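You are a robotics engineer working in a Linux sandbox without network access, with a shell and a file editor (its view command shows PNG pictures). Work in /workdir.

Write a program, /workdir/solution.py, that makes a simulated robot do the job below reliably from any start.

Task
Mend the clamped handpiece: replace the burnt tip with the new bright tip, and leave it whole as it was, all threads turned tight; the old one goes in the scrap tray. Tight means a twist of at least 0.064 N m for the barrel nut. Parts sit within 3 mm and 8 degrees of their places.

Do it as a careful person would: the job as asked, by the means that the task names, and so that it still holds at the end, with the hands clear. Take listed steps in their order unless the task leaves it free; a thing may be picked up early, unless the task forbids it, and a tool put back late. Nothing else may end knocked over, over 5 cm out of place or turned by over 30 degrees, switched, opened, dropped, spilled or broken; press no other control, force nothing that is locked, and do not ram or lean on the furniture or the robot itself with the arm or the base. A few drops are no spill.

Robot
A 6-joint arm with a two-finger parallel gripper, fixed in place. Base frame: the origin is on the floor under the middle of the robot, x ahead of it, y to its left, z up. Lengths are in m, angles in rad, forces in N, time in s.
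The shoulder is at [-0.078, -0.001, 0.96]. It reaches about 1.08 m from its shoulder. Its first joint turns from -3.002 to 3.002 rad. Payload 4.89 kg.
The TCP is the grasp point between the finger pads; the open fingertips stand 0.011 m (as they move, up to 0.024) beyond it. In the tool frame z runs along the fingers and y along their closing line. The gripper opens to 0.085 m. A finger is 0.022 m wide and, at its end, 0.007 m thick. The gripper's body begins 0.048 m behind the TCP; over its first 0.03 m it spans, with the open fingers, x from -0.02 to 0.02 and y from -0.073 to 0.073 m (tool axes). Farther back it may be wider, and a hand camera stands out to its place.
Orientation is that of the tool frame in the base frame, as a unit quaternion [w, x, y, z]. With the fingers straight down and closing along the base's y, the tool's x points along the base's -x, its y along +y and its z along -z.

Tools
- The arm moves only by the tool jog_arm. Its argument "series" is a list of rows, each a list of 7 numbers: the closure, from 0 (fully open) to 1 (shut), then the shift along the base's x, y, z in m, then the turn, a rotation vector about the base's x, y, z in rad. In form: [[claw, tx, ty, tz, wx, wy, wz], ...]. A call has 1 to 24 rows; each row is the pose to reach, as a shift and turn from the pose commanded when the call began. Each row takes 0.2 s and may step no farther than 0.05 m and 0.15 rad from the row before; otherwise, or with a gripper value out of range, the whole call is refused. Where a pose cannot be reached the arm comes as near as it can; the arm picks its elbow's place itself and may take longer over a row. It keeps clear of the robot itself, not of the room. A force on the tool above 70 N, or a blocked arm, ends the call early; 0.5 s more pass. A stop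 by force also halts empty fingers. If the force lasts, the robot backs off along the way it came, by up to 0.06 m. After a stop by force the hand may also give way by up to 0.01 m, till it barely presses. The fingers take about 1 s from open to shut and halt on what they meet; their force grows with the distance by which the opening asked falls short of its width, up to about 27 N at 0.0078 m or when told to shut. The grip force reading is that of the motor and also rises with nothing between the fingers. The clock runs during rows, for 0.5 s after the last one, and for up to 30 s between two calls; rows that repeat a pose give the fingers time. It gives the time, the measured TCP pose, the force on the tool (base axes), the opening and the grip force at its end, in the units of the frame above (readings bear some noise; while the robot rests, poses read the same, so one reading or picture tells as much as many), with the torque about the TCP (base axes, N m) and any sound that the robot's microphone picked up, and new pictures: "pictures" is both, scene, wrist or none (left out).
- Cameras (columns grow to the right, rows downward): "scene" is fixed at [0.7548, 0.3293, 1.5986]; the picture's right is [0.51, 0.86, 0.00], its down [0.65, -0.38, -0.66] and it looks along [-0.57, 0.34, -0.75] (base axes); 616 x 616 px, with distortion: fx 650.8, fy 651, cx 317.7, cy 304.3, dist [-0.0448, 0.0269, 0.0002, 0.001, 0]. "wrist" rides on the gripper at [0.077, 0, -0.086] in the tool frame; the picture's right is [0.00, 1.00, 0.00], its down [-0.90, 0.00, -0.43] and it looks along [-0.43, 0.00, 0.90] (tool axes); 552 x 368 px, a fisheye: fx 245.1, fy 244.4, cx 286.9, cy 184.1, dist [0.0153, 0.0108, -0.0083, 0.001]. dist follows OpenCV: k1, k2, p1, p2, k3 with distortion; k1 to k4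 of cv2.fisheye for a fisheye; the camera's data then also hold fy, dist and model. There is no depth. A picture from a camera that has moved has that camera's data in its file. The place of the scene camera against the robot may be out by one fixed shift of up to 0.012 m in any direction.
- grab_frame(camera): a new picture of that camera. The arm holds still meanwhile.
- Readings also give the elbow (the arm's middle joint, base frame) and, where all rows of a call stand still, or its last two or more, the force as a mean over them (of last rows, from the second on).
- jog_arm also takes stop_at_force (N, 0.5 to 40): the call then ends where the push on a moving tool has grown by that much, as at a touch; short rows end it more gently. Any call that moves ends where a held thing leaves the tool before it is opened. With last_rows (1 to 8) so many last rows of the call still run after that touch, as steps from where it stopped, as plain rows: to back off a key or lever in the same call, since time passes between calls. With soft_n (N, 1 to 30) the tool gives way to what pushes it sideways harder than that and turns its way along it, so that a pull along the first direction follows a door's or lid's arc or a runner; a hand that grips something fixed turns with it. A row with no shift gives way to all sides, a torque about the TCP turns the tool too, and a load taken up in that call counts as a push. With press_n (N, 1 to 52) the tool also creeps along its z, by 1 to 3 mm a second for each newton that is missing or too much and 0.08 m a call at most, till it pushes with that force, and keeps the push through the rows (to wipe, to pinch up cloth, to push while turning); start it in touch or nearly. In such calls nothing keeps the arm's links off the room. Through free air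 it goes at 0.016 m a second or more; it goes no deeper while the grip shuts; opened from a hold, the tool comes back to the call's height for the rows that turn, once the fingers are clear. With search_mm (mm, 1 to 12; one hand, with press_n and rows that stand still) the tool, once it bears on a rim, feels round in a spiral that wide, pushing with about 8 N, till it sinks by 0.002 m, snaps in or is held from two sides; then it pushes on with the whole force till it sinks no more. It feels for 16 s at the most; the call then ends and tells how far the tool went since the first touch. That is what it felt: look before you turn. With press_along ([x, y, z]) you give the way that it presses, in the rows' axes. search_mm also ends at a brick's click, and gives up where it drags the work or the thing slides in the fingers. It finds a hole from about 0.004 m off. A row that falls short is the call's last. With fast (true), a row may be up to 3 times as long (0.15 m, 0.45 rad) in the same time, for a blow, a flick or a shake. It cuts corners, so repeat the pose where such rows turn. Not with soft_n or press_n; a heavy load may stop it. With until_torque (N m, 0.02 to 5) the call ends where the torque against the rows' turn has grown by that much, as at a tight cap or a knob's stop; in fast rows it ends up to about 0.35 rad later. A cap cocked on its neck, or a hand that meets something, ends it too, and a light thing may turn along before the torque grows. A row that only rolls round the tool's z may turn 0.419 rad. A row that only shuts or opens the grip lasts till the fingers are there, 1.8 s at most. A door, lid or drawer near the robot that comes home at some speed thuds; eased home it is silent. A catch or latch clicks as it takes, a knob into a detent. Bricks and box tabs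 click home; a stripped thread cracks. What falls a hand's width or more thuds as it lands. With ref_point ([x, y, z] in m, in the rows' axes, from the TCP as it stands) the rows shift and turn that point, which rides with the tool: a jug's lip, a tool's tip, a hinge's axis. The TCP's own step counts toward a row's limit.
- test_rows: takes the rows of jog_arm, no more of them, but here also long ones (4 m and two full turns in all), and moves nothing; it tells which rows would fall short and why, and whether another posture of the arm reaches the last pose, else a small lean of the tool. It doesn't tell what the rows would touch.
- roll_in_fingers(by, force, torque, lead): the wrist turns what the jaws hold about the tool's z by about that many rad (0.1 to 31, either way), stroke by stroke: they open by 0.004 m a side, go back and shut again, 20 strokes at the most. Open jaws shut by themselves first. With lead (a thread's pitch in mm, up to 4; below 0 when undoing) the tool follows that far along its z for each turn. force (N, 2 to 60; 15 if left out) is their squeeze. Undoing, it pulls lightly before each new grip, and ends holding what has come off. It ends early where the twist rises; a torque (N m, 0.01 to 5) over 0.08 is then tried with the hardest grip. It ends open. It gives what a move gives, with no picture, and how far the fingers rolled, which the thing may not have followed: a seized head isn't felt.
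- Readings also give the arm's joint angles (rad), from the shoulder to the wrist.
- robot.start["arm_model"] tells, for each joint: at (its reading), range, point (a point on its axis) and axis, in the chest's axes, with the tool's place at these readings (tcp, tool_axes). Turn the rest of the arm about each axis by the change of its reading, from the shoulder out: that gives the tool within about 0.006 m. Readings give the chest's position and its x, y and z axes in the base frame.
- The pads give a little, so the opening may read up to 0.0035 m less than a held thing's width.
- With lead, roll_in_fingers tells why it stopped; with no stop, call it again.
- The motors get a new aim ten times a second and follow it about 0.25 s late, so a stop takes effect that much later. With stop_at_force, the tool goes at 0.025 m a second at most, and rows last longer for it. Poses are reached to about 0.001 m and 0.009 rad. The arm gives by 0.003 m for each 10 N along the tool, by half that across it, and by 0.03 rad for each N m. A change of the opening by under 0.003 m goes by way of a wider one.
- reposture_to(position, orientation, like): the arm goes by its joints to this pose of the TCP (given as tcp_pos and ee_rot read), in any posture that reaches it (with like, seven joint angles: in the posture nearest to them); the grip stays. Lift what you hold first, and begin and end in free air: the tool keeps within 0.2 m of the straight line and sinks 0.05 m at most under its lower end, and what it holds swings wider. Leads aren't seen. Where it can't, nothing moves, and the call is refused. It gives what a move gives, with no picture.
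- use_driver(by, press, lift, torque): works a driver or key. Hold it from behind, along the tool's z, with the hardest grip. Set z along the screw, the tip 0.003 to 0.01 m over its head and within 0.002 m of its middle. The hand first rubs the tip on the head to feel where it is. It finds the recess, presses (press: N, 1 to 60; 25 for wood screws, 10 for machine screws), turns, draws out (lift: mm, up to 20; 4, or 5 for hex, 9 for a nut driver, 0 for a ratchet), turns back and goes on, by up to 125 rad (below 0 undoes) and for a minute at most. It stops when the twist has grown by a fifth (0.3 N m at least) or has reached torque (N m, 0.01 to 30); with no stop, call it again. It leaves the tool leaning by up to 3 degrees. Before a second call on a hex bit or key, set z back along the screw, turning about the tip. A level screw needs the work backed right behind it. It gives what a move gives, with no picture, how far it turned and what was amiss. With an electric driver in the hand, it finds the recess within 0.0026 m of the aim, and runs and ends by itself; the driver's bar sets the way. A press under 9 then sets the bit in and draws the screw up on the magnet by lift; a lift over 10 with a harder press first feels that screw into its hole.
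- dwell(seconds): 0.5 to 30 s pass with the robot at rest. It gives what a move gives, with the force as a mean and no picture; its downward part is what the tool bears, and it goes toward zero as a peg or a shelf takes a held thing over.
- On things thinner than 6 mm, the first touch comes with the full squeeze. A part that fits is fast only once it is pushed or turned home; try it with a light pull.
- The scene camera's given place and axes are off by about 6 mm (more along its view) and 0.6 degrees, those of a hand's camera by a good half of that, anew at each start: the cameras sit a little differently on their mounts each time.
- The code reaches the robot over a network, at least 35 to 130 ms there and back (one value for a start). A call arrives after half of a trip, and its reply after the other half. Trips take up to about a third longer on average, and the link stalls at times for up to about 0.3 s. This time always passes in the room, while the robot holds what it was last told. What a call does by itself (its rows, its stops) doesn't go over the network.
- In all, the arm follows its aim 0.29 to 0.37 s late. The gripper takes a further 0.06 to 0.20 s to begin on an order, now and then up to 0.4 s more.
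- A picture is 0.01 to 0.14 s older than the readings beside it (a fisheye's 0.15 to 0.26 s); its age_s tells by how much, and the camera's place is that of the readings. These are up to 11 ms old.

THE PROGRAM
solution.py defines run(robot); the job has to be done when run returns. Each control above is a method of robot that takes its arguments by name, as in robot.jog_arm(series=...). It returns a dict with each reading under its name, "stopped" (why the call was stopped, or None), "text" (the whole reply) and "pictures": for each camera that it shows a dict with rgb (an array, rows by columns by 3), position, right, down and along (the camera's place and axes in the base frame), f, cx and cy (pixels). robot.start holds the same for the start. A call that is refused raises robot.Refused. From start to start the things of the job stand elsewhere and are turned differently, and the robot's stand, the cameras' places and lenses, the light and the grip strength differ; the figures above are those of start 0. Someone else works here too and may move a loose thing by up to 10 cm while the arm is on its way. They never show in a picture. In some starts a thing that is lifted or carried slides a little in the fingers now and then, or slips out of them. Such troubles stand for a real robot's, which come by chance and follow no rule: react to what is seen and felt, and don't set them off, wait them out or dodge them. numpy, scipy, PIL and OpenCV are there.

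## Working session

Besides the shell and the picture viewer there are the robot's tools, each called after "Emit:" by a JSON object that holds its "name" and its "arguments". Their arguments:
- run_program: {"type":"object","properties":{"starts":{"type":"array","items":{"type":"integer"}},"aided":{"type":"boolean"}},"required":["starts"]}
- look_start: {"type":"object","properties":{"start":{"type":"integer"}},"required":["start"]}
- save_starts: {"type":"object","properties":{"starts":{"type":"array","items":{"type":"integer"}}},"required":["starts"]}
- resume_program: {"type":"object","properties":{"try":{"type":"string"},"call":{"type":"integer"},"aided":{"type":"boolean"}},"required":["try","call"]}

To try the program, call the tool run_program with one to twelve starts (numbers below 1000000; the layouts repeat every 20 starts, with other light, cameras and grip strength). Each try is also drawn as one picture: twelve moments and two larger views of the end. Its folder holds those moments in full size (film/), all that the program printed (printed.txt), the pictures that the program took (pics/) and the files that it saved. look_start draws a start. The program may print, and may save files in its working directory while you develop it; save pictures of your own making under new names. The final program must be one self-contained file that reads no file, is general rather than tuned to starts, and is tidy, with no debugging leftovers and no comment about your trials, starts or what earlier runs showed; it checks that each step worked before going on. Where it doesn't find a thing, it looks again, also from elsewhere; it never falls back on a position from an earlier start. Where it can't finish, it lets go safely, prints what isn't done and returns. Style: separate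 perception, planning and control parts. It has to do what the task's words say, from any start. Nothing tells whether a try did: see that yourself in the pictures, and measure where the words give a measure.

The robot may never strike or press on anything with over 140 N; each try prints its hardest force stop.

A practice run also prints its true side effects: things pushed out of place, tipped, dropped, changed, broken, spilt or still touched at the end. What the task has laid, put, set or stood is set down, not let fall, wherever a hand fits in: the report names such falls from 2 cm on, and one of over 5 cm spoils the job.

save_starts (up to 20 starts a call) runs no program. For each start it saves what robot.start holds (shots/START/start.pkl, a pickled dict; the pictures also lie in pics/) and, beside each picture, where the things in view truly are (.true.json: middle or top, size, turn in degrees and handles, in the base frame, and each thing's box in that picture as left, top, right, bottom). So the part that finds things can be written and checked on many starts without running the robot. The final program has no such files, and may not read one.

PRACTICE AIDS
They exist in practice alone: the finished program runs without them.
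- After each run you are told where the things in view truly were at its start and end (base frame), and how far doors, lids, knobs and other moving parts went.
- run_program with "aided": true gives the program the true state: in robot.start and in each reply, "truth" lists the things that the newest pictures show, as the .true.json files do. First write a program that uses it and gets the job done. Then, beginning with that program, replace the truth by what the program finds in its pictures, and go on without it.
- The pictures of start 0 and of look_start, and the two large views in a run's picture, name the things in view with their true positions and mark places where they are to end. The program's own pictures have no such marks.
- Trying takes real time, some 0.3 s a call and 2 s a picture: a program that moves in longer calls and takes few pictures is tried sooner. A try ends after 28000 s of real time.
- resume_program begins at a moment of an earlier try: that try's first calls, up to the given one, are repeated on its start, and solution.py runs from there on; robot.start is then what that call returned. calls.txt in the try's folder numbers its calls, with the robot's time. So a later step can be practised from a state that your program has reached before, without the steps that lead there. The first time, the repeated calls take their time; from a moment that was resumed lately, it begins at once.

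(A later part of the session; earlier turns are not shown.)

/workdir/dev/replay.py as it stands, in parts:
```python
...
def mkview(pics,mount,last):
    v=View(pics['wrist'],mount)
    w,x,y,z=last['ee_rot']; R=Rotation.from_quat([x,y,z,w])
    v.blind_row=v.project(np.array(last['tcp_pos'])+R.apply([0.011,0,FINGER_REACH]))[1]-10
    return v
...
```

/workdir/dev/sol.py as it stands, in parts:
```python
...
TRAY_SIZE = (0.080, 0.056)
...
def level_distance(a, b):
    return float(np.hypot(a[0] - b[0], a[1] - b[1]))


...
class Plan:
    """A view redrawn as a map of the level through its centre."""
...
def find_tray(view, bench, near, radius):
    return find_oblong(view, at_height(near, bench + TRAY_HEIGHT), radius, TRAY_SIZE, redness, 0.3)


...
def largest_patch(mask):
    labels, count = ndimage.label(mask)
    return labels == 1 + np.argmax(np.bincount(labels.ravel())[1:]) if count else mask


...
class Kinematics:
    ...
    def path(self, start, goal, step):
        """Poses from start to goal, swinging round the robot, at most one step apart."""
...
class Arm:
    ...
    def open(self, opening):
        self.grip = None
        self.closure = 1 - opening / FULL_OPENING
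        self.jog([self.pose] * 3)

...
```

```bash
cd /workdir && cat src/2_planning.py
```

```text
# ------------------------------------------------------------------------------------------
# Planning
# ------------------------------------------------------------------------------------------
HAND_DOWN = Rotation.from_rotvec([np.pi, 0, 0])
FULL_OPENING = 0.085
FINGER_REACH = 0.024            # from the TCP to the ends of nearly shut fingers
FINGER_WIDTH = 0.022
HOVER = 0.1                     # from where the hand takes a last look, to where it works
NARROW_OPENING = 0.014          # any wider, and the fingers might wedge in the tray
CLUTTER_HEIGHT = 0.06           # assumed of whatever else stands on the bench
ALL_ROUND = np.arange(24) * np.pi / 12
CROSS_ANGLES = (np.pi / 2, 1.2, 0.95)   # between the fingers and a part that is taken up lying


@dataclass
class Pose:
    """A pose of the hand.

    yaw is the heading of the hand camera's side with the fingers straight down; lean is the
    rotation vector that then tips the hand over.
    """
    point: np.ndarray
    yaw: float
    lean: np.ndarray = field(default_factory=lambda: np.zeros(3))

    @property
    def rotation(self):
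        return Rotation.from_rotvec(self.lean) * Rotation.from_rotvec(self.yaw * UP) * HAND_DOWN

    @property
    def axis(self):
        """The way the fingers point."""
        return self.rotation.apply(UP)

    @property
    def leans(self):
        return np.linalg.norm(self.lean) > 0.15

    def at(self, point):
        return Pose(np.asarray(point, float), self.yaw, self.lean)

    def raised(self, height):
        return self.at(self.point + height * UP)

    def backed(self, distance):
        return self.at(self.point - distance * self.axis)

    @staticmethod
    def of(point, rotation):
        turn_axis = np.cross(-UP, rotation.apply(UP))
        tilt = np.arctan2(np.linalg.norm(turn_axis), -rotation.apply(UP)[2])
        lean = turn_axis * tilt / max(np.linalg.norm(turn_axis), 1e-9)
        upright = Rotation.from_rotvec(-lean) * rotation
        return Pose(np.asarray(point, float), bearing(upright.apply([1, 0, 0])), lean)


def lean_toward(direction, tilt):
    """The lean that tips the top of the hand toward a heading."""
    return np.cross(UP, heading(direction)) * tilt


@dataclass(frozen=True)
class Grip:
    """How a part is held: along the fingers (angle 0), or across their ends at an angle.

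    With a positive angle, the part's foot is on the hand camera's side.
    """
    part: Part
    angle: float = 0.0

    @property
    def thickness(self):
        """Of the part, where the fingers bear on it."""
        return 2 * self.part.radius(self.part.waist if self.angle else 0.0)

    @property
    def opening(self):
        """Of the fingers that go about the part."""
        return self.thickness + 0.022

    def pose(self, placed):
        """The hand's pose that goes with this place of the part."""
        lean = lean_toward(placed.yaw, self.angle - placed.tilt)
        if self.angle == 0:
            return Pose(placed.along(self.part.hang), placed.yaw, lean)
        corner = np.array([-np.sign(self.angle) * FINGER_WIDTH / 2, 0, FINGER_REACH])
        to_axis = np.sign(self.angle) * np.array([np.cos(self.angle), 0, -np.sin(self.angle)])
        waist = Pose(placed.along(self.part.waist), placed.yaw, lean)
        return waist.at(waist.point - waist.rotation.apply(corner + (self.thickness / 2 - 0.0005) * to_axis))


class Kinematics:
    """What the arm can reach, and the ways between poses that keep its last joint in range."""

    def __init__(self, start):
        model = start['arm_model']
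        points = np.array(model['point']) + start['chest position']
        tcp = np.array(model['tcp']) + start['chest position']
        lateral, wrist_axis, tool_axis = (np.array(model['axis'][n]) for n in (1, 5, 6))
        self.base = points[0]
        self.side_offset = (points[5] - points[0]) @ lateral
        self.upper_arm, self.forearm = np.linalg.norm(np.cross(points[3:5] - points[[1, 3]], lateral), axis=1)
        self.wrist_offset = (points[5] - points[6]) @ wrist_axis
        self.hand_length = (tcp - points[5]) @ tool_axis
        self.most_pitch = model['range'][4][1] - 0.1
        self.most_roll = model['range'][6][1] - 0.3

    def facing(self, pose):
        """The first joint's angle at a pose."""
        wrist = pose.point - self.hand_length * pose.axis - self.base
        return bearing(wrist) - np.arcsin(min(1.0, self.side_offset / np.hypot(*wrist[:2])))

    def neutral_yaw(self, point):
        """The yaw that has the last joint in the middle of its range."""
        return self.facing(Pose(point, 0.0)) + np.pi

    def wrist(self, pose):
        """The first wrist joint's distance outward and height, from the shoulder."""
        outward = heading(self.facing(pose))
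        inward = np.cross(np.cross(UP, outward), pose.axis)
        joint = pose.point - self.hand_length * pose.axis + self.wrist_offset * inward / np.linalg.norm(inward)
        return (joint - self.base) @ outward, joint[2] - self.base[2]

    def shortfall(self, pose):
        """How far a pose lies beyond easy reach; negative within it."""
        return np.hypot(*self.wrist(pose)) - (self.upper_arm + self.forearm - 0.012)

    def can_take(self, pose):
        """Whether a pose is within reach and within the ranges of the wrist's joints."""
        if self.shortfall(pose) > 0:
            return False
        outward = heading(self.facing(pose))
        inward = np.cross(np.cross(UP, outward), pose.axis)
        sine = np.linalg.norm(inward)
        roll = np.arccos(np.clip(pose.rotation.apply([1, 0, 0]) @ inward / sine, -1, 1))
        span = np.hypot(*self.wrist(pose))
        cosine = (span ** 2 + self.forearm ** 2 - self.upper_arm ** 2) / (2 * span * self.forearm)
        bend = np.arccos(np.clip(cosine, -1, 1))
        pitch = np.arctan2(*self.wrist(pose)) + bend + np.arctan2(pose.axis @ outward, -pose.axis[2])
        return sine > 0.5 and roll < self.most_roll and pitch < self.most_pitch

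    def within_reach(self, pose):
        """The pose, drawn toward the robot as far as it takes to reach it."""
        while self.shortfall(pose) > 0 and level_distance(pose.point, self.base) > 0.3:
            pose = pose.at(pose.point - 0.005 * heading(bearing(pose.point - self.base)))
        return pose

    def path(self, start, goal, step):
        """Poses from start to goal, swinging round the robot, at most one step apart."""
        def coordinates(pose):
            offset = pose.point - self.base
            middle = self.facing(pose) + np.pi
            return np.array([np.hypot(*offset[:2]), bearing(offset), offset[2],
                             middle + wrapped(pose.yaw - middle), *pose.lean])

        a, b = coordinates(start), coordinates(goal)
        length = np.linalg.norm([b[0] - a[0], max(a[0], b[0]) * (b[1] - a[1]), b[2] - a[2]])
        turn = abs(b[3] - a[3]) + np.linalg.norm(b[4:] - a[4:])
        count = max(1, int(np.ceil(max(length / step, turn / 0.13))))
        return [Pose(self.base + c[0] * heading(c[1]) + c[2] * UP, c[3], c[4:])
                for c in np.linspace(a, b, count + 1)[1:]]


def hand_balls(opening):
    """The hand above its fingertips as balls: x, y, z in the tool frame, and radius."""
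    half = opening / 2
    one_side = [(0, half + 0.003, 0.0, 0.012), (0, half + 0.02, -0.03, 0.018), (0, 0.052, -0.07, 0.024),
                (-0.043, 0.012, -0.1, 0.022)]
    middle = [(0, 0, -0.075, 0.025), (0.055, 0, -0.12, 0.012), (0.083, 0, -0.102, 0.023)]
    body = [(0, 0, -z, 0.043) for z in (0.125, 0.16, 0.2, 0.24)]
    return np.array(one_side + [(x, -y, z, r) for x, y, z, r in one_side] + middle + body)


def clearance(pose, columns, opening):
    """The least gap between the hand and upright columns, given as rows of x, y, radius, top."""
    balls = hand_balls(opening)
    centres = pose.point + pose.rotation.apply(balls[:, :3])
    beside = np.linalg.norm(centres[:, None, :2] - columns[:, :2], axis=-1) - columns[:, 2]
    above = centres[:, None, 2] - columns[:, 3]
    gaps = np.where(np.maximum(beside, above) > 0, np.hypot(beside.clip(0), above.clip(0)), np.maximum(beside, above))
    return float((gaps - balls[:, 3:]).min(initial=np.inf))


class Workplace:
    """What is known of the bench and the things on it, and the poses that follow from that."""

    def __init__(self, kinematics, clamp, views):
        self.kinematics = kinematics
        self.bench = clamp.point[2] - SCREW_HEIGHT
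        self.axis = at_height(clamp.point, self.bench)
        self.safe_height = self.bench + HANDPIECE_TOP + NUT.length + FINGER_REACH + 0.008
        self.map = BenchMap(views, self.axis)
        self.tray = self.rack = None
        self.loose = {}             # the places of the parts that are on the bench or the rack
        for view in reversed(views):
            self.tray = self.tray or find_tray(view, self.bench, self.axis, 0.25)
            self.rack = self.rack or find_loaded_rack(view, self.bench, self.axis, 0.25)
        for thing, size in self.oblongs():
            self.map.count_as_bare(thing, size)
        if self.rack is not None:
            self.loose[NEW_TIP] = Placed(peg_feet(self.rack)[0])

    def oblongs(self):
        """The tray and the rack, as far as they have been seen, with their sizes."""
        return [(thing, size) for thing, size in ((self.tray, TRAY_SIZE), (self.rack, RACK_SIZE)) if thing]

    def sight(self, part, view, near, radius):
        """The place of a loose part as a view shows it, which is noted; or None."""
        rack = find_loaded_rack(view, self.bench, near, radius) if part is NEW_TIP else None
        if rack is not None:
            return self.note_on_rack(rack)
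        return self.note(part, find_part(view, part, self.map, near, radius, partial(self.covered, part)))

    def follow(self, part, view, placed):
        """The place of a loose part measured anew close to where it was, which is noted; or None."""
        if placed.tilt == 0 and placed.point[2] > self.bench + RACK_HEIGHT / 2:
            rack = follow_rack(view, self.rack)
            return rack and self.note_on_rack(rack)
        return self.note(part, find_part(view, part, self.map, placed.point, 0.015, partial(self.covered, part)))

    def note_on_rack(self, rack):
        self.rack = rack
        return self.note(NEW_TIP, Placed(peg_feet(rack)[0]))

    def note(self, part, placed):
        if placed is not None:
            self.loose[part] = placed
        return placed

    def on_axis(self, height):
        """The upright pose on the handpiece's axis, at a height above the bench."""
        return Pose(self.axis + height * UP, self.kinematics.neutral_yaw(self.axis))

    def above(self, pose, extra_height=0.0):
        """The nearest pose above this one from which the hand passes over everything."""
        return self.kinematics.within_reach(pose.at(at_height(pose.point, self.safe_height + extra_height)))

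    def columns(self, apart_from):
        """The things that the hand has to keep clear of, but for the one at this place."""
        things = [(self.axis, HANDLE_RADIUS, HANDPIECE_TOP), (self.axis, CLAMP_RADIUS, CLAMP_HEIGHT)]
        things += [(placed.point, part.radius(), part.length + RACK_HEIGHT)
                   for part, placed in self.loose.items() if placed.tilt == 0]
        return np.array([(point[0], point[1], radius, self.bench + top) for point, radius, top in things
                         if level_distance(point, apart_from) > 0.025]).reshape(-1, 4)

    def clutter(self):
        """Columns for the broad things on the map, other than those of the job."""
        points = self.map.points[::5, ::5][ndimage.binary_erosion(self.map.cluttered, iterations=3)[::5, ::5]]
        for known in [self.axis] + [thing.point for thing, _ in self.oblongs()]:
            points = points[np.linalg.norm(points[:, :2] - known[:2], axis=1) > 0.055]
        return np.column_stack([points[:, :2], np.full((len(points), 2), [0.005, self.bench + CLUTTER_HEIGHT])])

    def covered(self, apart_from, plan):
        """The cells of a plan in which the known things show, other than one part."""
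        heights = np.linspace(0, HANDPIECE_TOP, 50)
        cells = plan.hidden_by(Placed(self.axis).along(heights), np.full(50, HANDLE_RADIUS))
        for part, placed in self.loose.items():
            if part is not apart_from:
                along = np.linspace(0, part.length, 20)
                cells |= plan.hidden_by(placed.along(along), part.radius(along) + 0.002)
        for thing, size in self.oblongs():
            cells |= plan.inside(replace(thing, point=plan.view.on_level(thing.point, self.bench)), size, 0.002)
        return cells

    def way_in(self, pose):
        """Poses on the way from the safe height down to a pose."""
        hover = pose.backed(HOVER)
        return self.kinematics.path(self.above(hover), hover, 0.03) + self.kinematics.path(hover, pose, 0.025)

    def best_option(self, options, yaw_now, opening=None):
        """Of (grip, place of its part, cost) options, the one with most room and least turning.

        Returns the grip and the hand's pose.
        """
        clutter = self.clutter()
        rated = []
        for grip, placed, cost in options:
            pose = grip.pose(placed)
            if not (self.kinematics.can_take(pose) and self.kinematics.can_take(pose.backed(HOVER / 2))):
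                continue
            room_at = partial(clearance, opening=opening or grip.opening)
            room = min(room_at(step, self.columns(placed.point)) for step in self.way_in(pose))
            if room > 0.003:
                neutral = self.kinematics.neutral_yaw(pose.point)
                cost += 0.001 * abs(wrapped(pose.yaw - neutral) - wrapped(yaw_now - neutral))
                cost += 0.5 * max(self.kinematics.shortfall(pose.backed(HOVER)), 0)
                worth = min(room, 0.025) + 0.3 * min(room_at(pose, clutter), 0.01)
                rated.append((worth - cost, grip, pose))
        if not rated:
            raise Unfinished('the hand has no room there')
        return max(rated, key=lambda entry: entry[0])[1:]

    def grasp(self, part, placed, yaw_now):
        """The grip and the pose in which to take a part that stands or lies."""
        if placed.tilt == 0:
            options = [(Grip(part), replace(placed, yaw=yaw_now + turn), 0.0) for turn in ALL_ROUND]
            return self.best_option(options, yaw_now)
        options = []
        for angle, sign in product(CROSS_ANGLES, (1, -1)):
            grip = Grip(part, sign * angle)
            cost = 0.03 * (np.pi / 2 - angle) + 0.05 * (not self.suits(grip))
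            for skew in (0, 0.25, -0.25, 0.5, -0.5):
                turned = Placed(np.zeros(3), placed.yaw + skew + (0 if sign > 0 else np.pi), sign * placed.tilt)
                turned.point = placed.along(part.waist) - turned.along(part.waist)
                options.append((grip, turned, cost + 0.02 * abs(skew)))
        return self.best_option(options, yaw_now)

    def suits(self, grip):
        """Whether a part in this grip can be brought to where it belongs."""
        try:
            return grip.part is OLD_TIP or (grip.angle >= 0 and self.seat_pose(grip) is not None)
        except Unfinished:
            return False

    def bench_pose(self, grip, spot, yaw_now):
        """The pose that stands a held part on a spot, or lays it there to be taken either way round."""
        if grip.angle == 0:
            places = [Placed(spot, yaw_now + turn) for turn in ALL_ROUND]
        else:
            yaws = self.kinematics.neutral_yaw(spot) + np.array([-0.5, 0.5]) * np.pi
            tilt = np.sign(grip.angle) * grip.part.lying_tilt
            places = [lying_about(spot + grip.part.radius() * UP, grip.part, yaw, tilt) for yaw in yaws]
        return self.best_option([(grip, placed, 0.0) for placed in places], yaw_now)[1]

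    def tray_pose(self, grip, yaw_now):
        """The pose that rests a held tip on the tray's floor, tilted to lie down along the tray."""
        options = []
        tilts = [np.sign(grip.angle) * np.pi / 2, grip.angle] if grip.angle else [0.55, -0.55, 0.3, -0.3]
        for tilt, end, skew in product(tilts, (0, np.pi), (0, -0.5, 0.5)):
            floor = at_height(self.tray.point, self.bench + TRAY_FLOOR + grip.part.radius() * abs(np.sin(tilt)))
            placed = lying_about(floor, grip.part, self.tray.yaw + end + skew, tilt)
            options.append((grip, placed, 0.008 * abs(skew) - 0.02 * abs(tilt)))
        return self.best_option(options, yaw_now, NARROW_OPENING)[1]

    def seat_pose(self, grip):
        """The pose that has a held part on its seat on the handpiece."""
        upright = self.on_axis(grip.part.seat)
        options = [(grip, Placed(upright.point, upright.yaw + turn), 0.02 * abs(turn))
                   for turn in np.linspace(-0.9, 0.9, 7)]
        return self.best_option(options, upright.yaw)[1]

    def free_spots(self):
        """Bare places near the handpiece where a part can stand, best first."""
        points, room = self.map.points[::3, ::3].reshape(-1, 3), self.map.room[::3, ::3].ravel()
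        for thing in (self.tray, self.rack, *self.loose.values()):
            if thing is not None:
                room = np.minimum(room, np.linalg.norm(points[:, :2] - thing.point[:2], axis=1) - 0.04)
        distance = np.linalg.norm(points - self.axis, axis=1)
        score = np.where((distance > 0.1) & (room > 0.022), np.minimum(room, 0.07) - 0.25 * distance, -np.inf)
        spots = []
        for index in np.argsort(-score)[:np.isfinite(score).sum()]:
            point = points[index]
            if all(level_distance(point, spot) > 0.04 for spot in spots) and len(spots) < 6:
                if self.kinematics.shortfall(Pose(at_height(point, self.safe_height), 0.0)) < 0:
                    spots.append(point)
        return spots


def lying_about(middle, part, yaw, tilt):
    """The place of a tilted part that has its middle at a point once it has lain down."""
    return Placed(middle + np.sign(tilt) * (part.length / 2 - 0.002) * heading(yaw), yaw, tilt)
```

```bash
cd /workdir && cat src/3_control.py
```

```text
# ------------------------------------------------------------------------------------------
# Control
# ------------------------------------------------------------------------------------------
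class Slipped(Exception):
    """The held part has left the fingers."""


class Arm:
    """The robot's motions, in terms of poses."""
    ROWS_PER_CALL = 22

    def __init__(self, robot):
        self.robot = robot
        self.reading = robot.start
        self.kinematics = Kinematics(robot.start)
        self.mount = np.zeros(6)
        self.closure = 0.0
        self.grip = None            # how the part in the fingers is held, if there is one

    @property
    def pose(self):
        w, x, y, z = self.reading['ee_rot']
        return Pose.of(self.reading['tcp_pos'], Rotation.from_quat([x, y, z, w]))

    @property
    def width(self):
        return self.reading['gripper_width']

    def jog(self, poses, **options):
        """Pass through poses in one call. Returns why it stopped early, or ''."""
        now = self.pose
        rows = [[self.closure, *(pose.point - now.point), *(pose.rotation * now.rotation.inv()).as_rotvec()]
                for pose in poses]
        self.reading = self.robot.jog_arm(series=np.array(rows).tolist(), **options)
        stopped = self.reading['stopped'] or ''
        if self.grip and stopped:
            self.reading = self.robot.dwell(seconds=0.5)
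        if self.grip and self.width < self.grip.part.least_width:
            raise Slipped(f'the {self.grip.part.name} slipped out of the fingers')
        return stopped

    def move(self, goal, step=0.045, **options):
        """Go to a pose. Returns whether the arm got through without being stopped."""
        for _ in range(40):
            path = self.kinematics.path(self.pose, goal, step)
            if self.jog(path[:self.ROWS_PER_CALL], **options):
                return False
            if len(path) <= self.ROWS_PER_CALL:
                return True
        return False

    def go(self, goal, step=0.045):
        """Go to a pose through free air."""
        if not (self.move(goal, step) or self.move(goal, 0.01, stop_at_force=10)):
            raise Unfinished('the arm is blocked')
        if np.linalg.norm(self.pose.point - goal.point) > 0.02:
            raise Unfinished('the arm cannot reach')

    def settle(self, goal, tolerance=0.0006):
        """Correct the hand's small errors of place at a pose that it has come to."""
        for _ in range(8):
            error = goal.point - self.pose.point
            tilt = np.linalg.norm(goal.lean - self.pose.lean)
            if np.hypot(*error[:2]) < tolerance and abs(error[2]) < 0.001 and tilt < 0.01:
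                return
            self.move(goal.at(goal.point - 0.2 * error), stop_at_force=10)

    def approach(self, goal, force=8):
        """Go the last stretch to a pose warily. Returns False if the hand met something."""
        if not self.move(goal, 0.005, stop_at_force=force):
            return False
        self.settle(goal)
        return True

    def feel_down(self, goal):
        """Creep down toward a pose till the hand or its load touches. Returns whether it did."""
        last_touch = np.inf
        for _ in range(4):
            if self.move(goal, 0.0005, stop_at_force=2.5):
                return False
            if last_touch - self.pose.point[2] < 0.001:
                break
            last_touch = self.pose.point[2]
        return True

    def search(self, radius_mm):
        """Press the held part down, feeling for the seat that takes it. Returns whether it sank."""
        return 'sank' in self.jog([self.pose] * 3, press_n=5.5, search_mm=radius_mm, press_along=[0, 0, -1])

    def open(self, opening):
        self.grip = None
        self.closure = 1 - opening / FULL_OPENING
        self.jog([self.pose] * 3)

    def ease(self):
        self.open(self.width + 0.0035)

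    def release(self, opening):
        """Let the part settle between the fingers, and then open them as far as asked."""
        self.ease()
        self.open(opening)

    def close(self, grip):
        """Shut the fingers if a light pinch feels the part between them. Returns whether it did."""
        self.open(0.75 * grip.thickness)
        if not 0.87 * grip.thickness < self.width < grip.thickness + 0.0025:
            return False
        self.ease()                 # fingers that have halted squeeze no harder
        self.grip, self.closure = grip, 1.0
        self.jog([self.pose] * 3)
        return True

    def roll(self, angle, force=20, **options):
        """Turn the nut along its thread. Returns the angle turned and why that ended, or ''."""
        lead = THREAD_PITCH_MM if angle > 0 else -THREAD_PITCH_MM
        self.reading = self.robot.roll_in_fingers(by=angle, force=force, lead=lead, **options)
        self.grip = Grip(NUT) if self.width < Grip(NUT).thickness + 0.0025 else None
        self.closure = 1.0 if self.grip else 1 - self.width / FULL_OPENING
        return abs(self.reading.get('fingers rolled', 0.0)), self.reading['stopped'] or ''

    def look(self):
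        """The hand camera's view, taken once the arm is at rest."""
        self.jog([self.pose] * 2)
        view = View(self.robot.grab_frame(camera='wrist')['pictures']['wrist'], self.mount)
        fingertip = self.pose.point + self.pose.rotation.apply([0.011, 0, FINGER_REACH])
        view.blind_row = view.project(fingertip)[1] - 10
        return view

    def look_at_scene(self):
        return View(self.robot.grab_frame(camera='scene')['pictures']['scene'])
```

```bash
cd /workdir && cat src/4_job.py
```

```text
# ------------------------------------------------------------------------------------------
# The job
# ------------------------------------------------------------------------------------------
TIGHTENING_TORQUE = 0.11        # N m, well above the 0.064 asked for
THREAD_ANGLE = 2 * np.pi * THREAD_LENGTH * 1000 / THREAD_PITCH_MM
ATTEMPTS = 6


class Job:
    def __init__(self, robot):
        self.arm = Arm(robot)
        self.kinematics = self.arm.kinematics
        self.scene = View(robot.start['pictures']['scene'])
        self.place = None
        self.last_seen = {}         # for each part, the point about which to look for it
        self.undone = []

    # -- getting about -----------------------------------------------------------------------

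    def withdraw(self):
        """Draw the hand back from where it worked, the way it came."""
        pose = self.arm.pose
        self.arm.go(pose.backed(0.03), 0.004)
        self.arm.go(self.kinematics.within_reach(pose.backed(HOVER)), 0.03)

    def rise(self):
        """Take the hand up to where it passes over everything, and set it upright."""
        pose = self.arm.pose
        if pose.point[2] < self.place.safe_height - 0.012:
            self.arm.go(self.place.above(pose))
        if pose.leans:
            self.arm.go(self.place.above(Pose(pose.point, pose.yaw)))

    def go_over(self, pose, extra_height=0.0):
        """Travel at a safe height to above a pose."""
        self.rise()
        self.arm.go(self.place.above(Pose(pose.point, pose.yaw), extra_height))
        if pose.leans:
            self.arm.go(self.place.above(pose, extra_height))

    def hover_at(self, pose):
        """Travel to where the fingers point at a pose from a short way off."""
        hover = self.kinematics.within_reach(pose.backed(HOVER))
        self.go_over(hover)
        self.arm.go(hover)

    # -- looking -----------------------------------------------------------------------------

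    def look_over(self, point, yaw=None, extra_height=0.0):
        """A view from above a point."""
        if yaw is None:
            neutral = self.kinematics.neutral_yaw(point)
            yaw = neutral + np.clip(wrapped(self.arm.pose.yaw - neutral), -2, 2)
        self.go_over(Pose(point - 0.05 * heading(yaw), yaw), extra_height)
        return self.arm.look()

    def views_about(self, point):
        """Views of the bench about a point: from above it, then from all round."""
        yield self.look_over(point)
        neutral = self.kinematics.neutral_yaw(point)
        for turn in (0, -np.pi / 2, np.pi / 2):
            yield self.look_over(point + 0.08 * heading(neutral + turn), neutral + turn, 0.04)
        yield self.look_over(point - 0.08 * heading(neutral), neutral, 0.04)

    def locate(self, find, near):
        """What find(view, near, radius) finds about a place, seen in the end from right above; or None."""
        for view in self.views_about(near):
            found = find(view, near, 0.25)
            if found is not None and level_distance(found.point, view.position) > 0.06:
                found = find(self.look_over(found.point), found.point, 0.12)
            if found is not None:
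                return found
        return None

    def locate_tray(self, loaded=False):
        """Look for the tray, or only for one with a tip in it. Returns whether it is seen."""
        def find(view, near, radius):
            tray = find_tray(view, self.place.bench, near, radius)
            self.place.tray = tray or self.place.tray
            return tray if tray is not None and (not loaded or tray_holds_tip(view, tray)) else None

        return self.locate(find, self.place.tray.point if self.place.tray else self.place.axis) is not None

    def locate_part(self, part):
        """The place of a part that is on the bench or the rack, or None."""
        return self.locate(partial(self.place.sight, part), self.last_seen[part])

    # -- survey ------------------------------------------------------------------------------

    def first_sight_of_clamp(self):
        """Find the clamp with the hand camera, where the scene camera suggests or by a sweep."""
        height = max(self.arm.pose.point[2], USUAL_BENCH_HEIGHT + 0.35)

        def clamp_below(point):
            yaw = self.kinematics.neutral_yaw(point)
            pose = Pose(at_height(point - 0.07 * heading(yaw), height), yaw)
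            self.arm.go(self.kinematics.within_reach(pose))
            view = self.arm.look()
            for patch in clamp_candidates(view, point, 0.4):
                clamp = find_screws(view, patch, 0.035, 0.15)
                if clamp is not None:
                    return clamp
            return None

        base = at_height(self.kinematics.base, USUAL_BENCH_HEIGHT + SCREW_HEIGHT)
        for fresh in (False, True):
            for point in clamp_candidates(self.arm.look_at_scene() if fresh else self.scene, base, 1.0):
                clamp = clamp_below(point)
                if clamp is not None:
                    return clamp
        seen_from_scene = self.scene.on_level(self.scene.position + self.scene.axes[:, 2], base[2])
        for turn in (0, 0.35, -0.35, 0.7, -0.7, 1.05, -1.05):
            clamp = clamp_below(base + 0.65 * heading(bearing(seen_from_scene - base) + turn))
            if clamp is not None:
                return clamp
        raise Unfinished('the clamp is not to be seen')

    def survey(self):
        """Measure the hand camera's mount and the handpiece's place, and map the bench."""
        clamp = self.first_sight_of_clamp()
        neutral = self.kinematics.neutral_yaw(clamp.point)
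        square = neutral + wrapped(clamp.yaw - neutral, np.pi / 2)
        above = clamp.point + (HANDPIECE_TOP + 0.045) * UP
        views = []
        for extra_height in (0.0, 0.03, 0.06):
            for turn, tilt in ((-1, 0), (-1, 0.45), (0, 0), (1, 0.45), (1, 0)):
                point = above + extra_height * UP + tilt * (0.045 * UP - 0.09 * heading(neutral))
                pose = Pose(point, square + turn * np.pi / 2, lean_toward(neutral, tilt))
                self.arm.go(self.kinematics.within_reach(pose))
                views.append(self.arm.look())
            mount, measured, agreeing = calibrate(views, clamp)
            if agreeing >= 5:
                break
        else:
            raise Unfinished('the views of the clamp do not agree')
        self.arm.mount = mount
        self.place = place = Workplace(self.kinematics, measured, [view.remounted(mount) for view in views])
        self.last_seen = {NUT: place.axis, OLD_TIP: place.axis,
                          NEW_TIP: place.rack.point if place.rack else place.axis}

    # -- parts on the bench ------------------------------------------------------------------

    @contextmanager
    def minding_slips(self):
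        """If the held part slips away, note where, and go on after the block."""
        try:
            yield
        except Slipped as slip:
            print(f'Note: {slip}.')
            self.last_seen[self.arm.grip.part] = self.arm.pose.point
            self.arm.open(NARROW_OPENING)

    def take_hold(self, grip, pose):
        """Bring the fingers about a part and shut them on it; if it is not there, draw back."""
        arm = self.arm
        arm.open(grip.opening)
        if grip.angle == 0:
            about_it = arm.approach(pose)
        else:
            about_it = arm.approach(pose.backed(0.003)) and arm.feel_down(pose.backed(-0.005))
            arm.go(arm.pose.backed(0.001))
        if about_it and arm.close(grip):
            return True
        arm.open(grip.opening)
        self.withdraw()
        return False

    def pick_up(self, part):
        """Find a loose part and lift it, held so that it can go where it belongs. Returns whether it is."""
        place, arm = self.place, self.arm
        placed = None
        for _ in range(ATTEMPTS):
            expected = placed or self.locate_part(part)
            if expected is None:
                return False
            self.last_seen[part] = expected.point
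            grip, pose = place.grasp(part, expected, arm.pose.yaw)
            arm.open(grip.opening)
            self.hover_at(pose)
            placed = place.follow(part, arm.look(), expected)
            if placed is None or not placed.agrees_with(expected):
                continue
            if self.take_hold(grip, pose.at(pose.point + placed.along(part.waist) - expected.along(part.waist))):
                del place.loose[part]
                self.withdraw()
                if place.suits(grip):
                    return True
                self.put_aside()
            placed = None
        return False

    def set_down(self, pose, opening):
        """Lower the held part till it rests, which should be at about this pose, and leave it."""
        arm = self.arm
        self.last_seen[arm.grip.part] = pose.point
        arm.go(pose.backed(0.06))
        arm.move(pose.backed(0.008), 0.004, stop_at_force=4)
        if not arm.feel_down(pose.backed(-0.015)):
            raise Unfinished(f'the {arm.grip.part.name} found nothing to rest on')
        arm.release(opening)
        self.withdraw()

    def put_aside(self):
        """Set the held part down on a bare spot of the bench."""
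        grip = self.arm.grip
        for spot in self.place.free_spots():
            pose = self.place.bench_pose(grip, spot, self.arm.pose.yaw)
            if is_bare(self.look_over(spot, pose.yaw), spot, 0.02):
                self.hover_at(pose)
                self.set_down(pose, grip.opening)
                return
        raise Unfinished(f'there is no bare spot for the {grip.part.name}')

    def lay_in_tray(self):
        """Lay the held tip in the tray, once two looks in a row show the tray at one place."""
        place, arm = self.place, self.arm
        earlier = None
        for _ in range(ATTEMPTS):
            if not self.locate_tray():
                raise Unfinished('the scrap tray is not to be seen')
            pose = place.tray_pose(arm.grip, arm.pose.yaw)
            self.hover_at(pose)
            other = follow_tray(arm.look(), place.tray) or earlier
            if other is not None and level_distance(other.point, place.tray.point) < 0.005:
                self.set_down(pose, NARROW_OPENING)
                return
            earlier = place.tray
        raise Unfinished('the scrap tray does not stay in place')

    # -- parts on the handpiece --------------------------------------------------------------

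    def grip_on_axis(self, part, depth=0.0):
        """Take hold of a part on its seat, or so deep below. Returns whether it is there."""
        pose = self.place.on_axis(part.seat - depth + part.hang)
        self.go_over(pose)
        return self.take_hold(Grip(part), pose)

    def lift_off_axis(self):
        """Draw the held part up off the handpiece without prying. Returns whether it came."""
        top = Pose(at_height(self.place.axis, self.place.safe_height), self.arm.pose.yaw)
        for height in np.arange(self.arm.pose.point[2], top.point[2] - 0.012, 0.025):
            stage = top.at(at_height(top.point, min(top.point[2], height + 0.025)))
            if not self.arm.move(stage, 0.003, stop_at_force=12):
                return False
        return True

    def thread_on(self):
        """Pass the held part down the handpiece to its seat and leave it there. Returns whether it went."""
        arm, grip = self.arm, self.arm.grip
        seated = self.place.seat_pose(grip)
        depth = grip.part.post_top - grip.part.seat
        self.go_over(seated)
        for radius_mm in (4, 4, 6):
            arm.settle(self.place.above(seated))
            arm.approach(seated.raised(depth + 0.008), force=4)
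            sank = arm.search(radius_mm) or arm.search(radius_mm)
            down = arm.pose.point[2] < seated.point[2] + 0.8 * depth
            if sank and down and level_distance(arm.pose.point, seated.point) < grip.part.radius():
                self.last_seen[grip.part] = self.place.axis
                arm.release(grip.opening)
                self.withdraw()
                return True
            arm.go(self.place.above(arm.pose), 0.005)
        return False

    def fit(self, part):
        """Bring a loose part to its seat on the handpiece, and end with a fresh hold of it there."""
        for _ in range(ATTEMPTS):
            with self.minding_slips():
                if not self.pick_up(part):
                    raise Unfinished(f'the {part.name} could not be found and picked up')
                if not self.thread_on():
                    self.put_aside()
                    continue
            if self.grip_on_axis(part):
                return
        raise Unfinished(f'the {part.name} does not go on the handpiece')

    def recentre(self, share):
        """Set the open fingers square about the nut again, when this share of its thread is engaged."""
        if self.arm.grip:
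            self.arm.open(Grip(NUT).opening)
        self.arm.settle(self.place.on_axis(NUT.seat - np.clip(share, 0, 1) * THREAD_LENGTH + NUT.hang))

    def unscrew_nut(self):
        """Turn the nut in the fingers off its thread, and lift it off the handpiece."""
        turned, effort = 0.0, {}
        while turned < 3 * THREAD_ANGLE:
            angle, stopped = self.arm.roll(-31, **effort)
            turned += max(angle, 5.0)
            if self.arm.grip and self.lift_off_axis():
                return
            if stopped or turned > 1.3 * THREAD_ANGLE:
                effort = {'force': 40, 'torque': 0.3}
            self.recentre(1 - turned / THREAD_ANGLE)
        raise Unfinished('the barrel nut does not come off')

    def tighten_nut(self):
        """Turn the nut from the start of its thread. Returns whether it came tight at the end of it."""
        turned = 0.0
        for _ in range(2 * ATTEMPTS):
            angle, stopped = self.arm.roll(31, torque=TIGHTENING_TORQUE)
            turned += angle
            if 'rose to the torque' in stopped:
                return turned > 0.8 * THREAD_ANGLE
            if turned > 3 * THREAD_ANGLE:
                break
            self.recentre(turned / THREAD_ANGLE)
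        return False

    # -- the steps ---------------------------------------------------------------------------

    def take_nut_off(self):
        for attempt in range(ATTEMPTS):
            if not self.grip_on_axis(NUT, 0.0 if attempt else THREAD_LENGTH):
                break
            with self.minding_slips():
                self.unscrew_nut()
                self.put_aside()
                break
        if self.locate_part(NUT) is None:
            raise Unfinished('the barrel nut is not to be seen on the bench')

    def scrap_old_tip(self):
        for _ in range(ATTEMPTS):
            with self.minding_slips():
                if self.grip_on_axis(OLD_TIP):
                    if not self.lift_off_axis():
                        raise Unfinished('the burnt tip does not come off the heater')
                elif not self.pick_up(OLD_TIP):
                    self.undone.append('bringing the burnt tip, which got lost, to the tray')
                    return
                self.lay_in_tray()
            if self.locate_tray(loaded=True):
                return
        raise Unfinished('the burnt tip does not get into the tray')

    def fit_new_tip(self):
        self.fit(NEW_TIP)
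        if not self.arm.feel_down(self.arm.pose.raised(-0.006)):
            raise Unfinished('the bright tip does not rest on its seat')
        self.arm.release(Grip(NEW_TIP).opening)
        self.withdraw()

    def put_nut_back(self):
        for last_attempt in (False, False, True):
            self.fit(NUT)
            tight = self.tighten_nut()
            self.arm.open(Grip(NUT).opening)
            self.withdraw()
            if tight:
                return
            if not last_attempt:
                self.take_nut_off()
        raise Unfinished('the barrel nut does not turn tight')

    def stand_clear(self):
        """Let go of what is held where it rests, and take the hand up out of the way."""
        arm = self.arm
        with self.minding_slips():
            on_handpiece = (level_distance(arm.pose.point, self.place.axis) < 0.03
                            and arm.pose.point[2] < self.place.safe_height - 0.03)
            if arm.grip and not on_handpiece:
                self.put_aside()
            if arm.grip:
                arm.release(arm.grip.opening)
        self.rise()


def run(robot):
    job = Job(robot)
    steps = [('finding the handpiece', job.survey),
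             ('taking the barrel nut off', job.take_nut_off),
             ('scrapping the burnt tip', job.scrap_old_tip),
             ('fitting the bright tip', job.fit_new_tip),
             ('screwing the barrel nut tight', job.put_nut_back)]
    troubles = (Unfinished, Slipped, robot.Refused)
    for index, (_, step) in enumerate(steps):
        try:
            step()
        except troubles as trouble:
            print(f'Stopped: {trouble}.')
            job.undone += [name for name, _ in steps[index:]]
            break
    try:
        if job.place is not None:
            job.stand_clear()
    except troubles as trouble:
        job.undone.append(f'taking the hand clear ({trouble})')
    if job.undone:
        print(f"Not done: {'; '.join(job.undone)}.")
    else:
        print('Done: the bright tip is fitted, the nut is tight and the burnt tip is in the tray.')
```

```bash
cd /workdir && cat dev/t_fall3.py dev/replay.py dev/sub.py src/debug.py build.sh dbg.sh inj.sh; ls runs dev
```

```text
import sys; sys.path.insert(0,'dev')
from replay import *
import sol
from multiprocessing import Pool
rec=[]
_mo=sol.match_outlines
def mo(*a):
    r=list(_mo(*a)); rec.extend(r); return r
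sol.match_outlines=mo
def work(d):
    place,L=setup(d); out=[]; last={}
    for n,(w,v,T,l) in L.items():
        if 'lay_in_tray>look' in w: continue
        last.update(T)
        near=at_height(v.position,place.bench)
        for part in (NUT,NEW_TIP,OLD_TIP):
            place.loose={q:Placed(np.array(last[q.name]['centre'])-q.length/2*UP) for q in (NUT,NEW_TIP,OLD_TIP) if q.name in last and last[q.name]['centre'][2]<0.8 and last[q.name]['tilt']<10}
            t=T.get(part.name); on=bool(t and t['foot_top_z'][0]<0.763 and t['centre'][2]>0.7)
            if l['gripper_width']<0.0185 and abs(l['gripper_width']-0.014)>0.001: continue
            if part is NUT and on and t['tilt']<10 and n%3: continue
            if not on and n%2: continue
            rec.clear()
            f=find_part(v,part,place.map,near,0.25,partial(place.covered,part))
            sc=max([r[0] for r in rec],default=0)
            if on:
                c=np.array(t['centre']); vis=v.project(c)[1]<v.blind_row-12; dist=level_distance(c,near)
                if f is None: kind='MISS' if vis and dist<0.15 else 'hid'; e=None
                else:
                    e=(f.along(part.length/2)-c)*1000; kind='ok' if np.linalg.norm(e)<3.5 and (f.tilt==0)==(t['tilt']<10) else 'BAD' if np.linalg.norm(e)<30 else 'FALSE'
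                out.append((kind,d,n,part.name,t['tilt'],round(dist,2),round(sc,2),e,c if kind!='FALSE' else f.point,f and f.tilt))
            elif f is not None: out.append(('FALSE',d,n,part.name,None,0,round(sc,2),None,f.point,f.tilt))
            else: out.append(('neg',d,n,part.name,None,0,round(sc,2),None,None,None))
    tiles=[label(crop(L[o[2]][1],o[8],0.763,0.04,0.0005),f'{o[0][0]} {d[6:8]} {d[-2:]} {o[2]} {o[3][:3]} {o[6]}') for o in out if o[0] in('MISS','BAD','FALSE')]
    return out,tiles
if __name__=='__main__':
    with Pool(2) as p: R=p.map(work,sys.argv[1:])
    out=[o for r in R for o in r[0]]; tiles=[t for r in R for t in r[1]]
    pickle.dump(out,open('/tmp/fall.pkl','wb'))
    for name in ('barrel nut','bright tip','burnt tip'):
        for lying in (0,1):
            O=[o for o in out if o[3]==name and o[4] is not None and (o[4]>10)==lying]
            ok=[o for o in O if o[0]=='ok']
            print(name,'lying' if lying else 'standing',{k:sum(o[0]==k for o in O) for k in ('ok','MISS','BAD','FALSE','hid')}, ok and (np.percentile([o[6] for o in ok],[0,10,50])*100, np.percentile([np.linalg.norm(o[7]) for o in ok],[50,90,100])))
        O=[o for o in out if o[3]==name and o[4] is None]; print('   absent',len(O),'false',sum(o[0]=='FALSE' for o in O),np.sort([o[6] for o in O])[-8:]*100)
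    if tiles: mont(tiles[:64],8)
    print(len(tiles))
import sys,pickle,numpy as np,cv2,glob,time
sys.path.insert(0,'dev')
import sol
from sol import *
np.set_printoptions(precision=1,suppress=True,linewidth=200)
def mkview(pics,mount,last):
    v=View(pics['wrist'],mount)
    w,x,y,z=last['ee_rot']; R=Rotation.from_quat([x,y,z,w])
    v.blind_row=v.project(np.array(last['tcp_pos'])+R.apply([0.011,0,FINGER_REACH]))[1]-10
    return v
def setup(d):
    mount,axis,log=pickle.load(open(d+'/log.pkl','rb'))
    s=int(d.split('start')[1]); st=pickle.load(open(f'shots/{s%20+20}/start.pkl','rb'))
    sv=[mkview(p,mount,l) for n,w,p,t,l in log if w.endswith('survey>look')]
    place=Workplace(Kinematics(st),Placed(axis+SCREW_HEIGHT*UP),sv)
    return place,{n:(w,mkview(p,mount,l),{x['name']:x for x in t or []},l) for n,w,p,t,l in log if 'wrist' in p and w.endswith('look') and 'survey' not in w}
def crop(v,c,z,r=0.05,cell=0.0004):
    return np.clip(Plan(v,at_height(c,z),r,cell).rgb,0,255).astype(np.uint8)
def mont(tiles,cols,path='/tmp/m.png'):
    while len(tiles)%cols: tiles.append(tiles[0]*0)
    cv2.imwrite(path,np.vstack([np.hstack(tiles[i:i+cols]) for i in range(0,len(tiles),cols)])[...,::-1])
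def label(im,t):
    im=im.copy(); cv2.putText(im,t,(3,12),0,0.4,(255,255,0),1); return im
H='/workdir/src/0_head.py'; P='/workdir/src/1_perception.py'; L='/workdir/src/2_planning.py'; C='/workdir/src/3_control.py'; J='/workdir/src/4_job.py'
def sub(path, old, new, count=1):
    s=open(path).read(); assert s.count(old)>=1, (path, old)
    open(path,'w').write(s.replace(old,new) if count==0 else s.replace(old,new,count))
def between(path, start, end, new):
    s=open(path).read(); i=s.index(start); j=s.index(end,i)
    open(path,'w').write(s[:i]+new+s[j:])


# ---- development only ----
import pickle, traceback
_SKIP = ('clock', 'tcp_pos', 'ee_rot', 'wrist_force', 'torque', 'gripper_width', 'finger_force', 'joint angles', 'elbow', 'chest', 'joints allow', 'mean force')
_LOG = []
_INHAND = False
_FILE = []
class _Spy:
    def __init__(self, robot):
        self._r = robot; self.start = robot.start; self.Refused = robot.Refused; self.n = 0
    def __getattr__(self, name):
        def call(**kw):
            inhand = _INHAND and name == 'jog_arm' and _JOBS and _JOBS[-1].arm.grip
            r = getattr(self._r, name)(**kw, **({'pictures': 'wrist'} if inhand else {})); self.n += 1
            where = '>'.join(f.name for f in traceback.extract_stack()[:-1] if f.name not in ('run', '_run', 'jog', '<module>', '_run_module_as_main', '_run_code', 'move', 'go', 'hooked'))[-70:]
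            opts = {k: v for k, v in kw.items() if k != 'series'}
            if name == 'grab_frame':
                _LOG.append((self.n, where, r['pictures'], r.get('truth'), self.last))
                tr = [(t['name'], t.get('centre', t.get('top')), t.get('yaw'), t.get('tilt')) for t in r.get('truth') or [] if t['name'] in ('barrel nut', 'burnt tip', 'bright tip', 'scrap')]
                _FILE.append(f'{self.n} {where} PIC {tr}')
            else:
                self.last = {k: r[k] for k in ('tcp_pos', 'ee_rot', 'gripper_width')}
                extra = [l for l in r['text'].split('\n') if not l.startswith(_SKIP)]
                _FILE.append(f"{self.n} {where} {opts or ''} t{r['clock']} p{r['tcp_pos']} F{r.get('mean force', r['wrist_force'])} w{r['gripper_width']} j7 {r['joint angles'][6]} g{r['finger_force']} {' '.join(extra)[:200]}")
                if inhand:
                    w, x, y, z = r['ee_rot']; R = Rotation.from_quat([x, y, z, w])
                    _LOG.append((self.n, where, r['pictures'], r.get('truth'), self.last))
                    for t in r.get('truth') or []:
                        if t['name'] in ('barrel nut', 'burnt tip', 'bright tip'):
                            d = R.inv().apply(np.array(t['centre']) - r['tcp_pos'])
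                            if np.linalg.norm(d) < 0.07:
                                _FILE[-1] += f" INHAND {t['name']} {np.round(d * 1000).astype(int).tolist()} tilt {t.get('tilt')}"
            return r
        return call
def debug_look(job):
    try:
        job.rise()
        for v in job.views_about(job.place.axis): pass
        job.arm.look_at_scene()
    except Exception as e:
        print('debug look failed', repr(e))
_run = run
_JOBS = []
_init = Job.__init__
def _spy_init(self, robot):
    _init(self, robot); _JOBS.append(self)
Job.__init__ = _spy_init
def run(robot):
    try:
        _run(_Spy(robot))
        if _JOBS[-1].undone: debug_look(_JOBS[-1])
    finally:
        j = _JOBS[-1]
        open('trace.txt', 'w').write('\n'.join(_FILE) + '\n')
        pickle.dump((j.arm.mount, j.place and j.place.axis, _LOG), open('log.pkl', 'wb'))
#!/bin/bash
cd /workdir; cat src/[0-9]_*.py > ${1:-solution.py}
#!/bin/bash
cd /workdir; ./build.sh dev/sol.py; cat dev/sol.py src/debug.py > solution.py
#!/bin/bash
cd /workdir; ./dbg.sh; cat dev/inject.py >> solution.py; echo "$1" >> solution.py; python -m py_compile solution.py
dev:
base.py
cam.py
dump.py
exp_drop.py
inject.py
load.py
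mont.py
replay.py
sol.py
sub.py
summ.py
t_cal.py
t_drop_view.py
t_fall3.py
t_fallen.py
t_fallen2.py
t_plan.py
t_scene.py
t_things.py
t_tray2.py
t_tray3.py

runs:
002_start2
003_start2
004_start2
005_start2
006_start2
007_start2
008_start2
009_start2
010_start2
011_start2
012_start2
013_start2
016_start20
016_start21
016_start23
016_start24
016_start25
016_start26
016_start27
016_start28
016_start29
016_start30
017_start20
018_start20
019_start20
019_start21
020_start22
020_start23
020_start24
020_start25
021_start26
021_start27
021_start28
021_start29
021_start30
021_start31
021_start32
021_start33
021_start34
021_start35
021_start37
021_start38
022_start22
022_start23
022_start24
022_start26
022_start28
022_start31
022_start32
022_start34
023_start20
023_start21
023_start22
023_start23
023_start26
023_start27
023_start28
023_start31
023_start33
023_start34
023_start36
023_start39
024_start27
025_start20
025_start21
025_start22
025_start25
025_start26
025_start29
025_start32
025_start37
```

```bash
cd /workdir && ./build.sh && cat dev/t_tray3.py dev/inject.py
```

```text
import sys,pickle,numpy as np,cv2,glob
sys.path.insert(0,'dev')
from sol import *
for d in sorted(glob.glob('runs/02[012]_start*')):
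    mount,axis,log=pickle.load(open(d+'/log.pkl','rb'))
    out=[];rk=[]
    for n,where,pics,truth,last in log:
        if 'wrist' not in pics or not where.endswith('look_over>look'): continue
        v=View(pics['wrist'],mount,197)
        T={t['name']:t for t in truth}
        if 'scrap' in T and level_distance(T['scrap']['top'],v.position)<0.07:
            c=np.array(T['scrap']['top']); tray=find_tray(v,axis[2],c,0.12)
            if tray is not None:
                has='burnt tip' in T and level_distance(T['burnt tip']['centre'],c)<0.03 and T['burnt tip']['centre'][2]<0.78
                plan=Plan(v,at_height(tray.point,axis[2]+TRAY_HEIGHT),TRAY_SIZE[0],0.0005)
                o=plan.points-tray.point
                ins=(np.abs(o@heading(tray.yaw))<TRAY_SIZE[0]/2-0.003)&(np.abs(o@heading(tray.yaw+np.pi/2))<TRAY_SIZE[1]/2-0.003)&plan.seen
                r,g,b=np.moveaxis(plan.rgb,-1,0)
                pale=(g+10)/(r+10); dark=r/np.median(r[ins])
                m=largest_patch(ins&(pale>np.median(pale[ins])+0.04)&(dark<0.7))
                out.append(f"{'TIP' if has else 'no'}:{m.sum()*0.25:.0f}")
        rack=find_rack(v,axis[2],at_height(v.position,axis[2]),0.15)
        if rack is not None:
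            t=T.get('bright tip'); on=t is not None and min(level_distance(t['centre'],f) for f in peg_feet(rack))<0.004
            sh=sorted(peg_shade(v,f)*1000 for f in peg_feet(rack))
            rk.append(f"{'L' if on else 'e'}{sh[1]:.1f}/{sh[0]:.1f}")
    print(d[5:],' '.join(out),'|',' '.join(rk))

# ---- practice drops (development only) ----
def _drop(job, how, rng):
    arm, place = job.arm, job.place
    grip = arm.grip
    if how == 'lying':
        for _ in range(200):
            spots = place.free_spots()
            spot = spots[rng.integers(len(spots))]
            pose = grip.pose(Placed(spot + 0.012 * UP, rng.uniform(0, 7), 0.8 * rng.choice([-1, 1])))
            if (job.kinematics.can_take(pose) and job.kinematics.can_take(pose.backed(HOVER))
                    and min(clearance(q, place.columns(spot), 0.04) for q in place.way_in(pose)) > 0.02):
                break
        job.hover_at(pose); arm.approach(pose)
    elif how == 'axis':
        job.go_over(place.on_axis(0)); arm.settle(place.above(place.on_axis(0)))
    else:
        target = place.tray.point if grip.part is OLD_TIP else place.rack.point if grip.part is NEW_TIP else place.free_spots()[0]
        share = rng.uniform(0.3, 1.0) if grip.part is not OLD_TIP else rng.uniform(0.3, 0.6)
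        job.go_over(Pose(place.axis + share * (target - place.axis), arm.pose.yaw))
    print('INJECT', grip.part.name, how, np.round(arm.pose.point - place.axis, 3), 'after call', job.arm.robot.n)
    arm.open(0.03)
    if how == 'lying':
        job.withdraw(); job.rise()
    arm.closure = 1.0; arm.jog([arm.pose] * 3); arm.grip = grip
def _hook(name, plan):
    original = getattr(Job, name)
    def hooked(self, *args):
        how = plan.pop(self.arm.grip.part.name, None)
        if how:
            rng = np.random.default_rng(int(abs(self.place.axis[0]) * 1e6) + len(plan))
            _drop(self, how if isinstance(how, str) else how[rng.integers(len(how))], rng)
        return original(self, *args)
    setattr(Job, name, hooked)
```

```bash
cd /workdir && ./build.sh dev/sol.py && cat > dev/t_tray4.py <<'E'
import sys; sys.path.insert(0,'dev')
from replay import *
from multiprocessing import Pool
def work(d):
    mount,axis,log=pickle.load(open(d+'/log.pkl','rb'))
    out=[]
    if axis is None: return out
    for n,where,pics,truth,last in log:
        if 'wrist' not in pics or not where.endswith('look_over>look') or not truth: continue
        v=mkview(pics,mount,last)
        T={t['name']:t for t in truth}
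        if 'scrap' in T and level_distance(T['scrap']['top'],v.position)<0.2:
            c=np.array(T['scrap']['top']); tray=find_tray(v,axis[2],c,0.03)
            if tray is None: continue
            has='burnt tip' in T and level_distance(T['burnt tip']['centre'],c)<0.04 and T['burnt tip']['centre'][2]<0.785 and T['burnt tip']['foot_top_z'][0]>0.762
            plan=Plan(v,tray.point,TRAY_SIZE[0]*0.65,0.0005)
            inside=plan.inside(tray,TRAY_SIZE,-0.003)&plan.seen
            out.append((d,n,has,level_distance(c,v.position),plan.rgb.astype(np.uint8),inside,last['gripper_width']))
    return out
if __name__=='__main__':
    with Pool(2) as p: R=p.map(work,sorted(glob.glob('runs/02[1235]_start*')))
    R=[o for r in R for o in r]; pickle.dump(R,open('/tmp/tray.pkl','wb')); print(len(R),sum(o[2] for o in R))
E
time python dev/t_tray4.py && cat > /tmp/a.py <<'E'
import sys; sys.path.insert(0,'dev')
from replay import *
R=pickle.load(open('/tmp/tray.pkl','rb'))
for th,dk in ((0.04,0.72),(0.08,0.72),(0.1,0.72),(0.12,0.72),(0.15,0.72),(0.1,0.65),(0.12,0.6)):
    A=[]
    for d,n,has,dist,rgb,inside,w in R:
        red,green,_=np.moveaxis(rgb.astype(float)+10,-1,0)
        dark=red<dk*np.median(red[inside]); dull=green/red>np.median((green/red)[inside])+th
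        A.append(largest_patch(inside&dark&dull).sum()*0.25)
    A=np.array(A); has=np.array([o[2] for o in R]); near=np.array([o[3] for o in R])<0.075
    print(th,dk,'near pos',np.sort(A[has&near])[:6],'neg',np.sort(A[~has&near])[-6:],'| far pos',np.sort(A[has&~near])[:6],'neg',np.sort(A[~has&~near])[-6:])
E
python /tmp/a.py
```

```text
401 107
0.04 0.72 near pos [148.8 161.2 162.5 163.8 164.2 168.5] neg [34.8 39.  40.2 41.  54.2 60.2] | far pos [150.  151.8 154.  158.8 160.8 161.5] neg [ 23.5  26.   33.8 120.5 144.8 178.8]
0.08 0.72 near pos [139.  142.8 146.2 149.8 151.  153.5] neg [ 5.   5.2  5.5  5.8 11.2 13. ] | far pos [113.  116.2 118.5 125.2 127.  132. ] neg [  4.    5.    5.  120.5 139.5 177.8]
0.1 0.72 near pos [116.8 118.2 130.5 130.8 131.2 131.5] neg [0.  0.  0.  0.2 0.2 0.8] | far pos [ 94.   99.2 103.2 103.2 104.5 106.8] neg [  0.5   1.2   2.  120.2 137.5 173.2]
0.12 0.72 near pos [ 90.8  92.  107.  107.8 111.  111.5] neg [0. 0. 0. 0. 0. 0.] | far pos [68.2 76.2 80.  82.  82.2 84.5] neg [  0.    0.    1.  117.5 134.5 169. ]
0.15 0.72 near pos [55.  67.  74.  76.8 77.  80.5] neg [0. 0. 0. 0. 0. 0.] | far pos [13.8 35.5 38.2 46.2 46.2 47.8] neg [  0.    0.    0.2 112.5 126.2 161. ]
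0.1 0.65 near pos [ 98.  106.  108.8 108.8 111.5 116. ] neg [0.  0.  0.  0.  0.  0.8] | far pos [80.  80.5 85.8 87.  90.  90.2] neg [  0.    0.    1.2  74.  102.2 152.5]
0.12 0.6 near pos [59.5 66.2 73.  78.5 82.5 84.2] neg [0. 0. 0. 0. 0. 0.] | far pos [42.2 48.2 52.5 57.  57.5 57.8] neg [  0.    0.    0.2  42.2  53.5 129. ]
real	0m19.646s
user	0m34.465s
sys	0m1.612s
```

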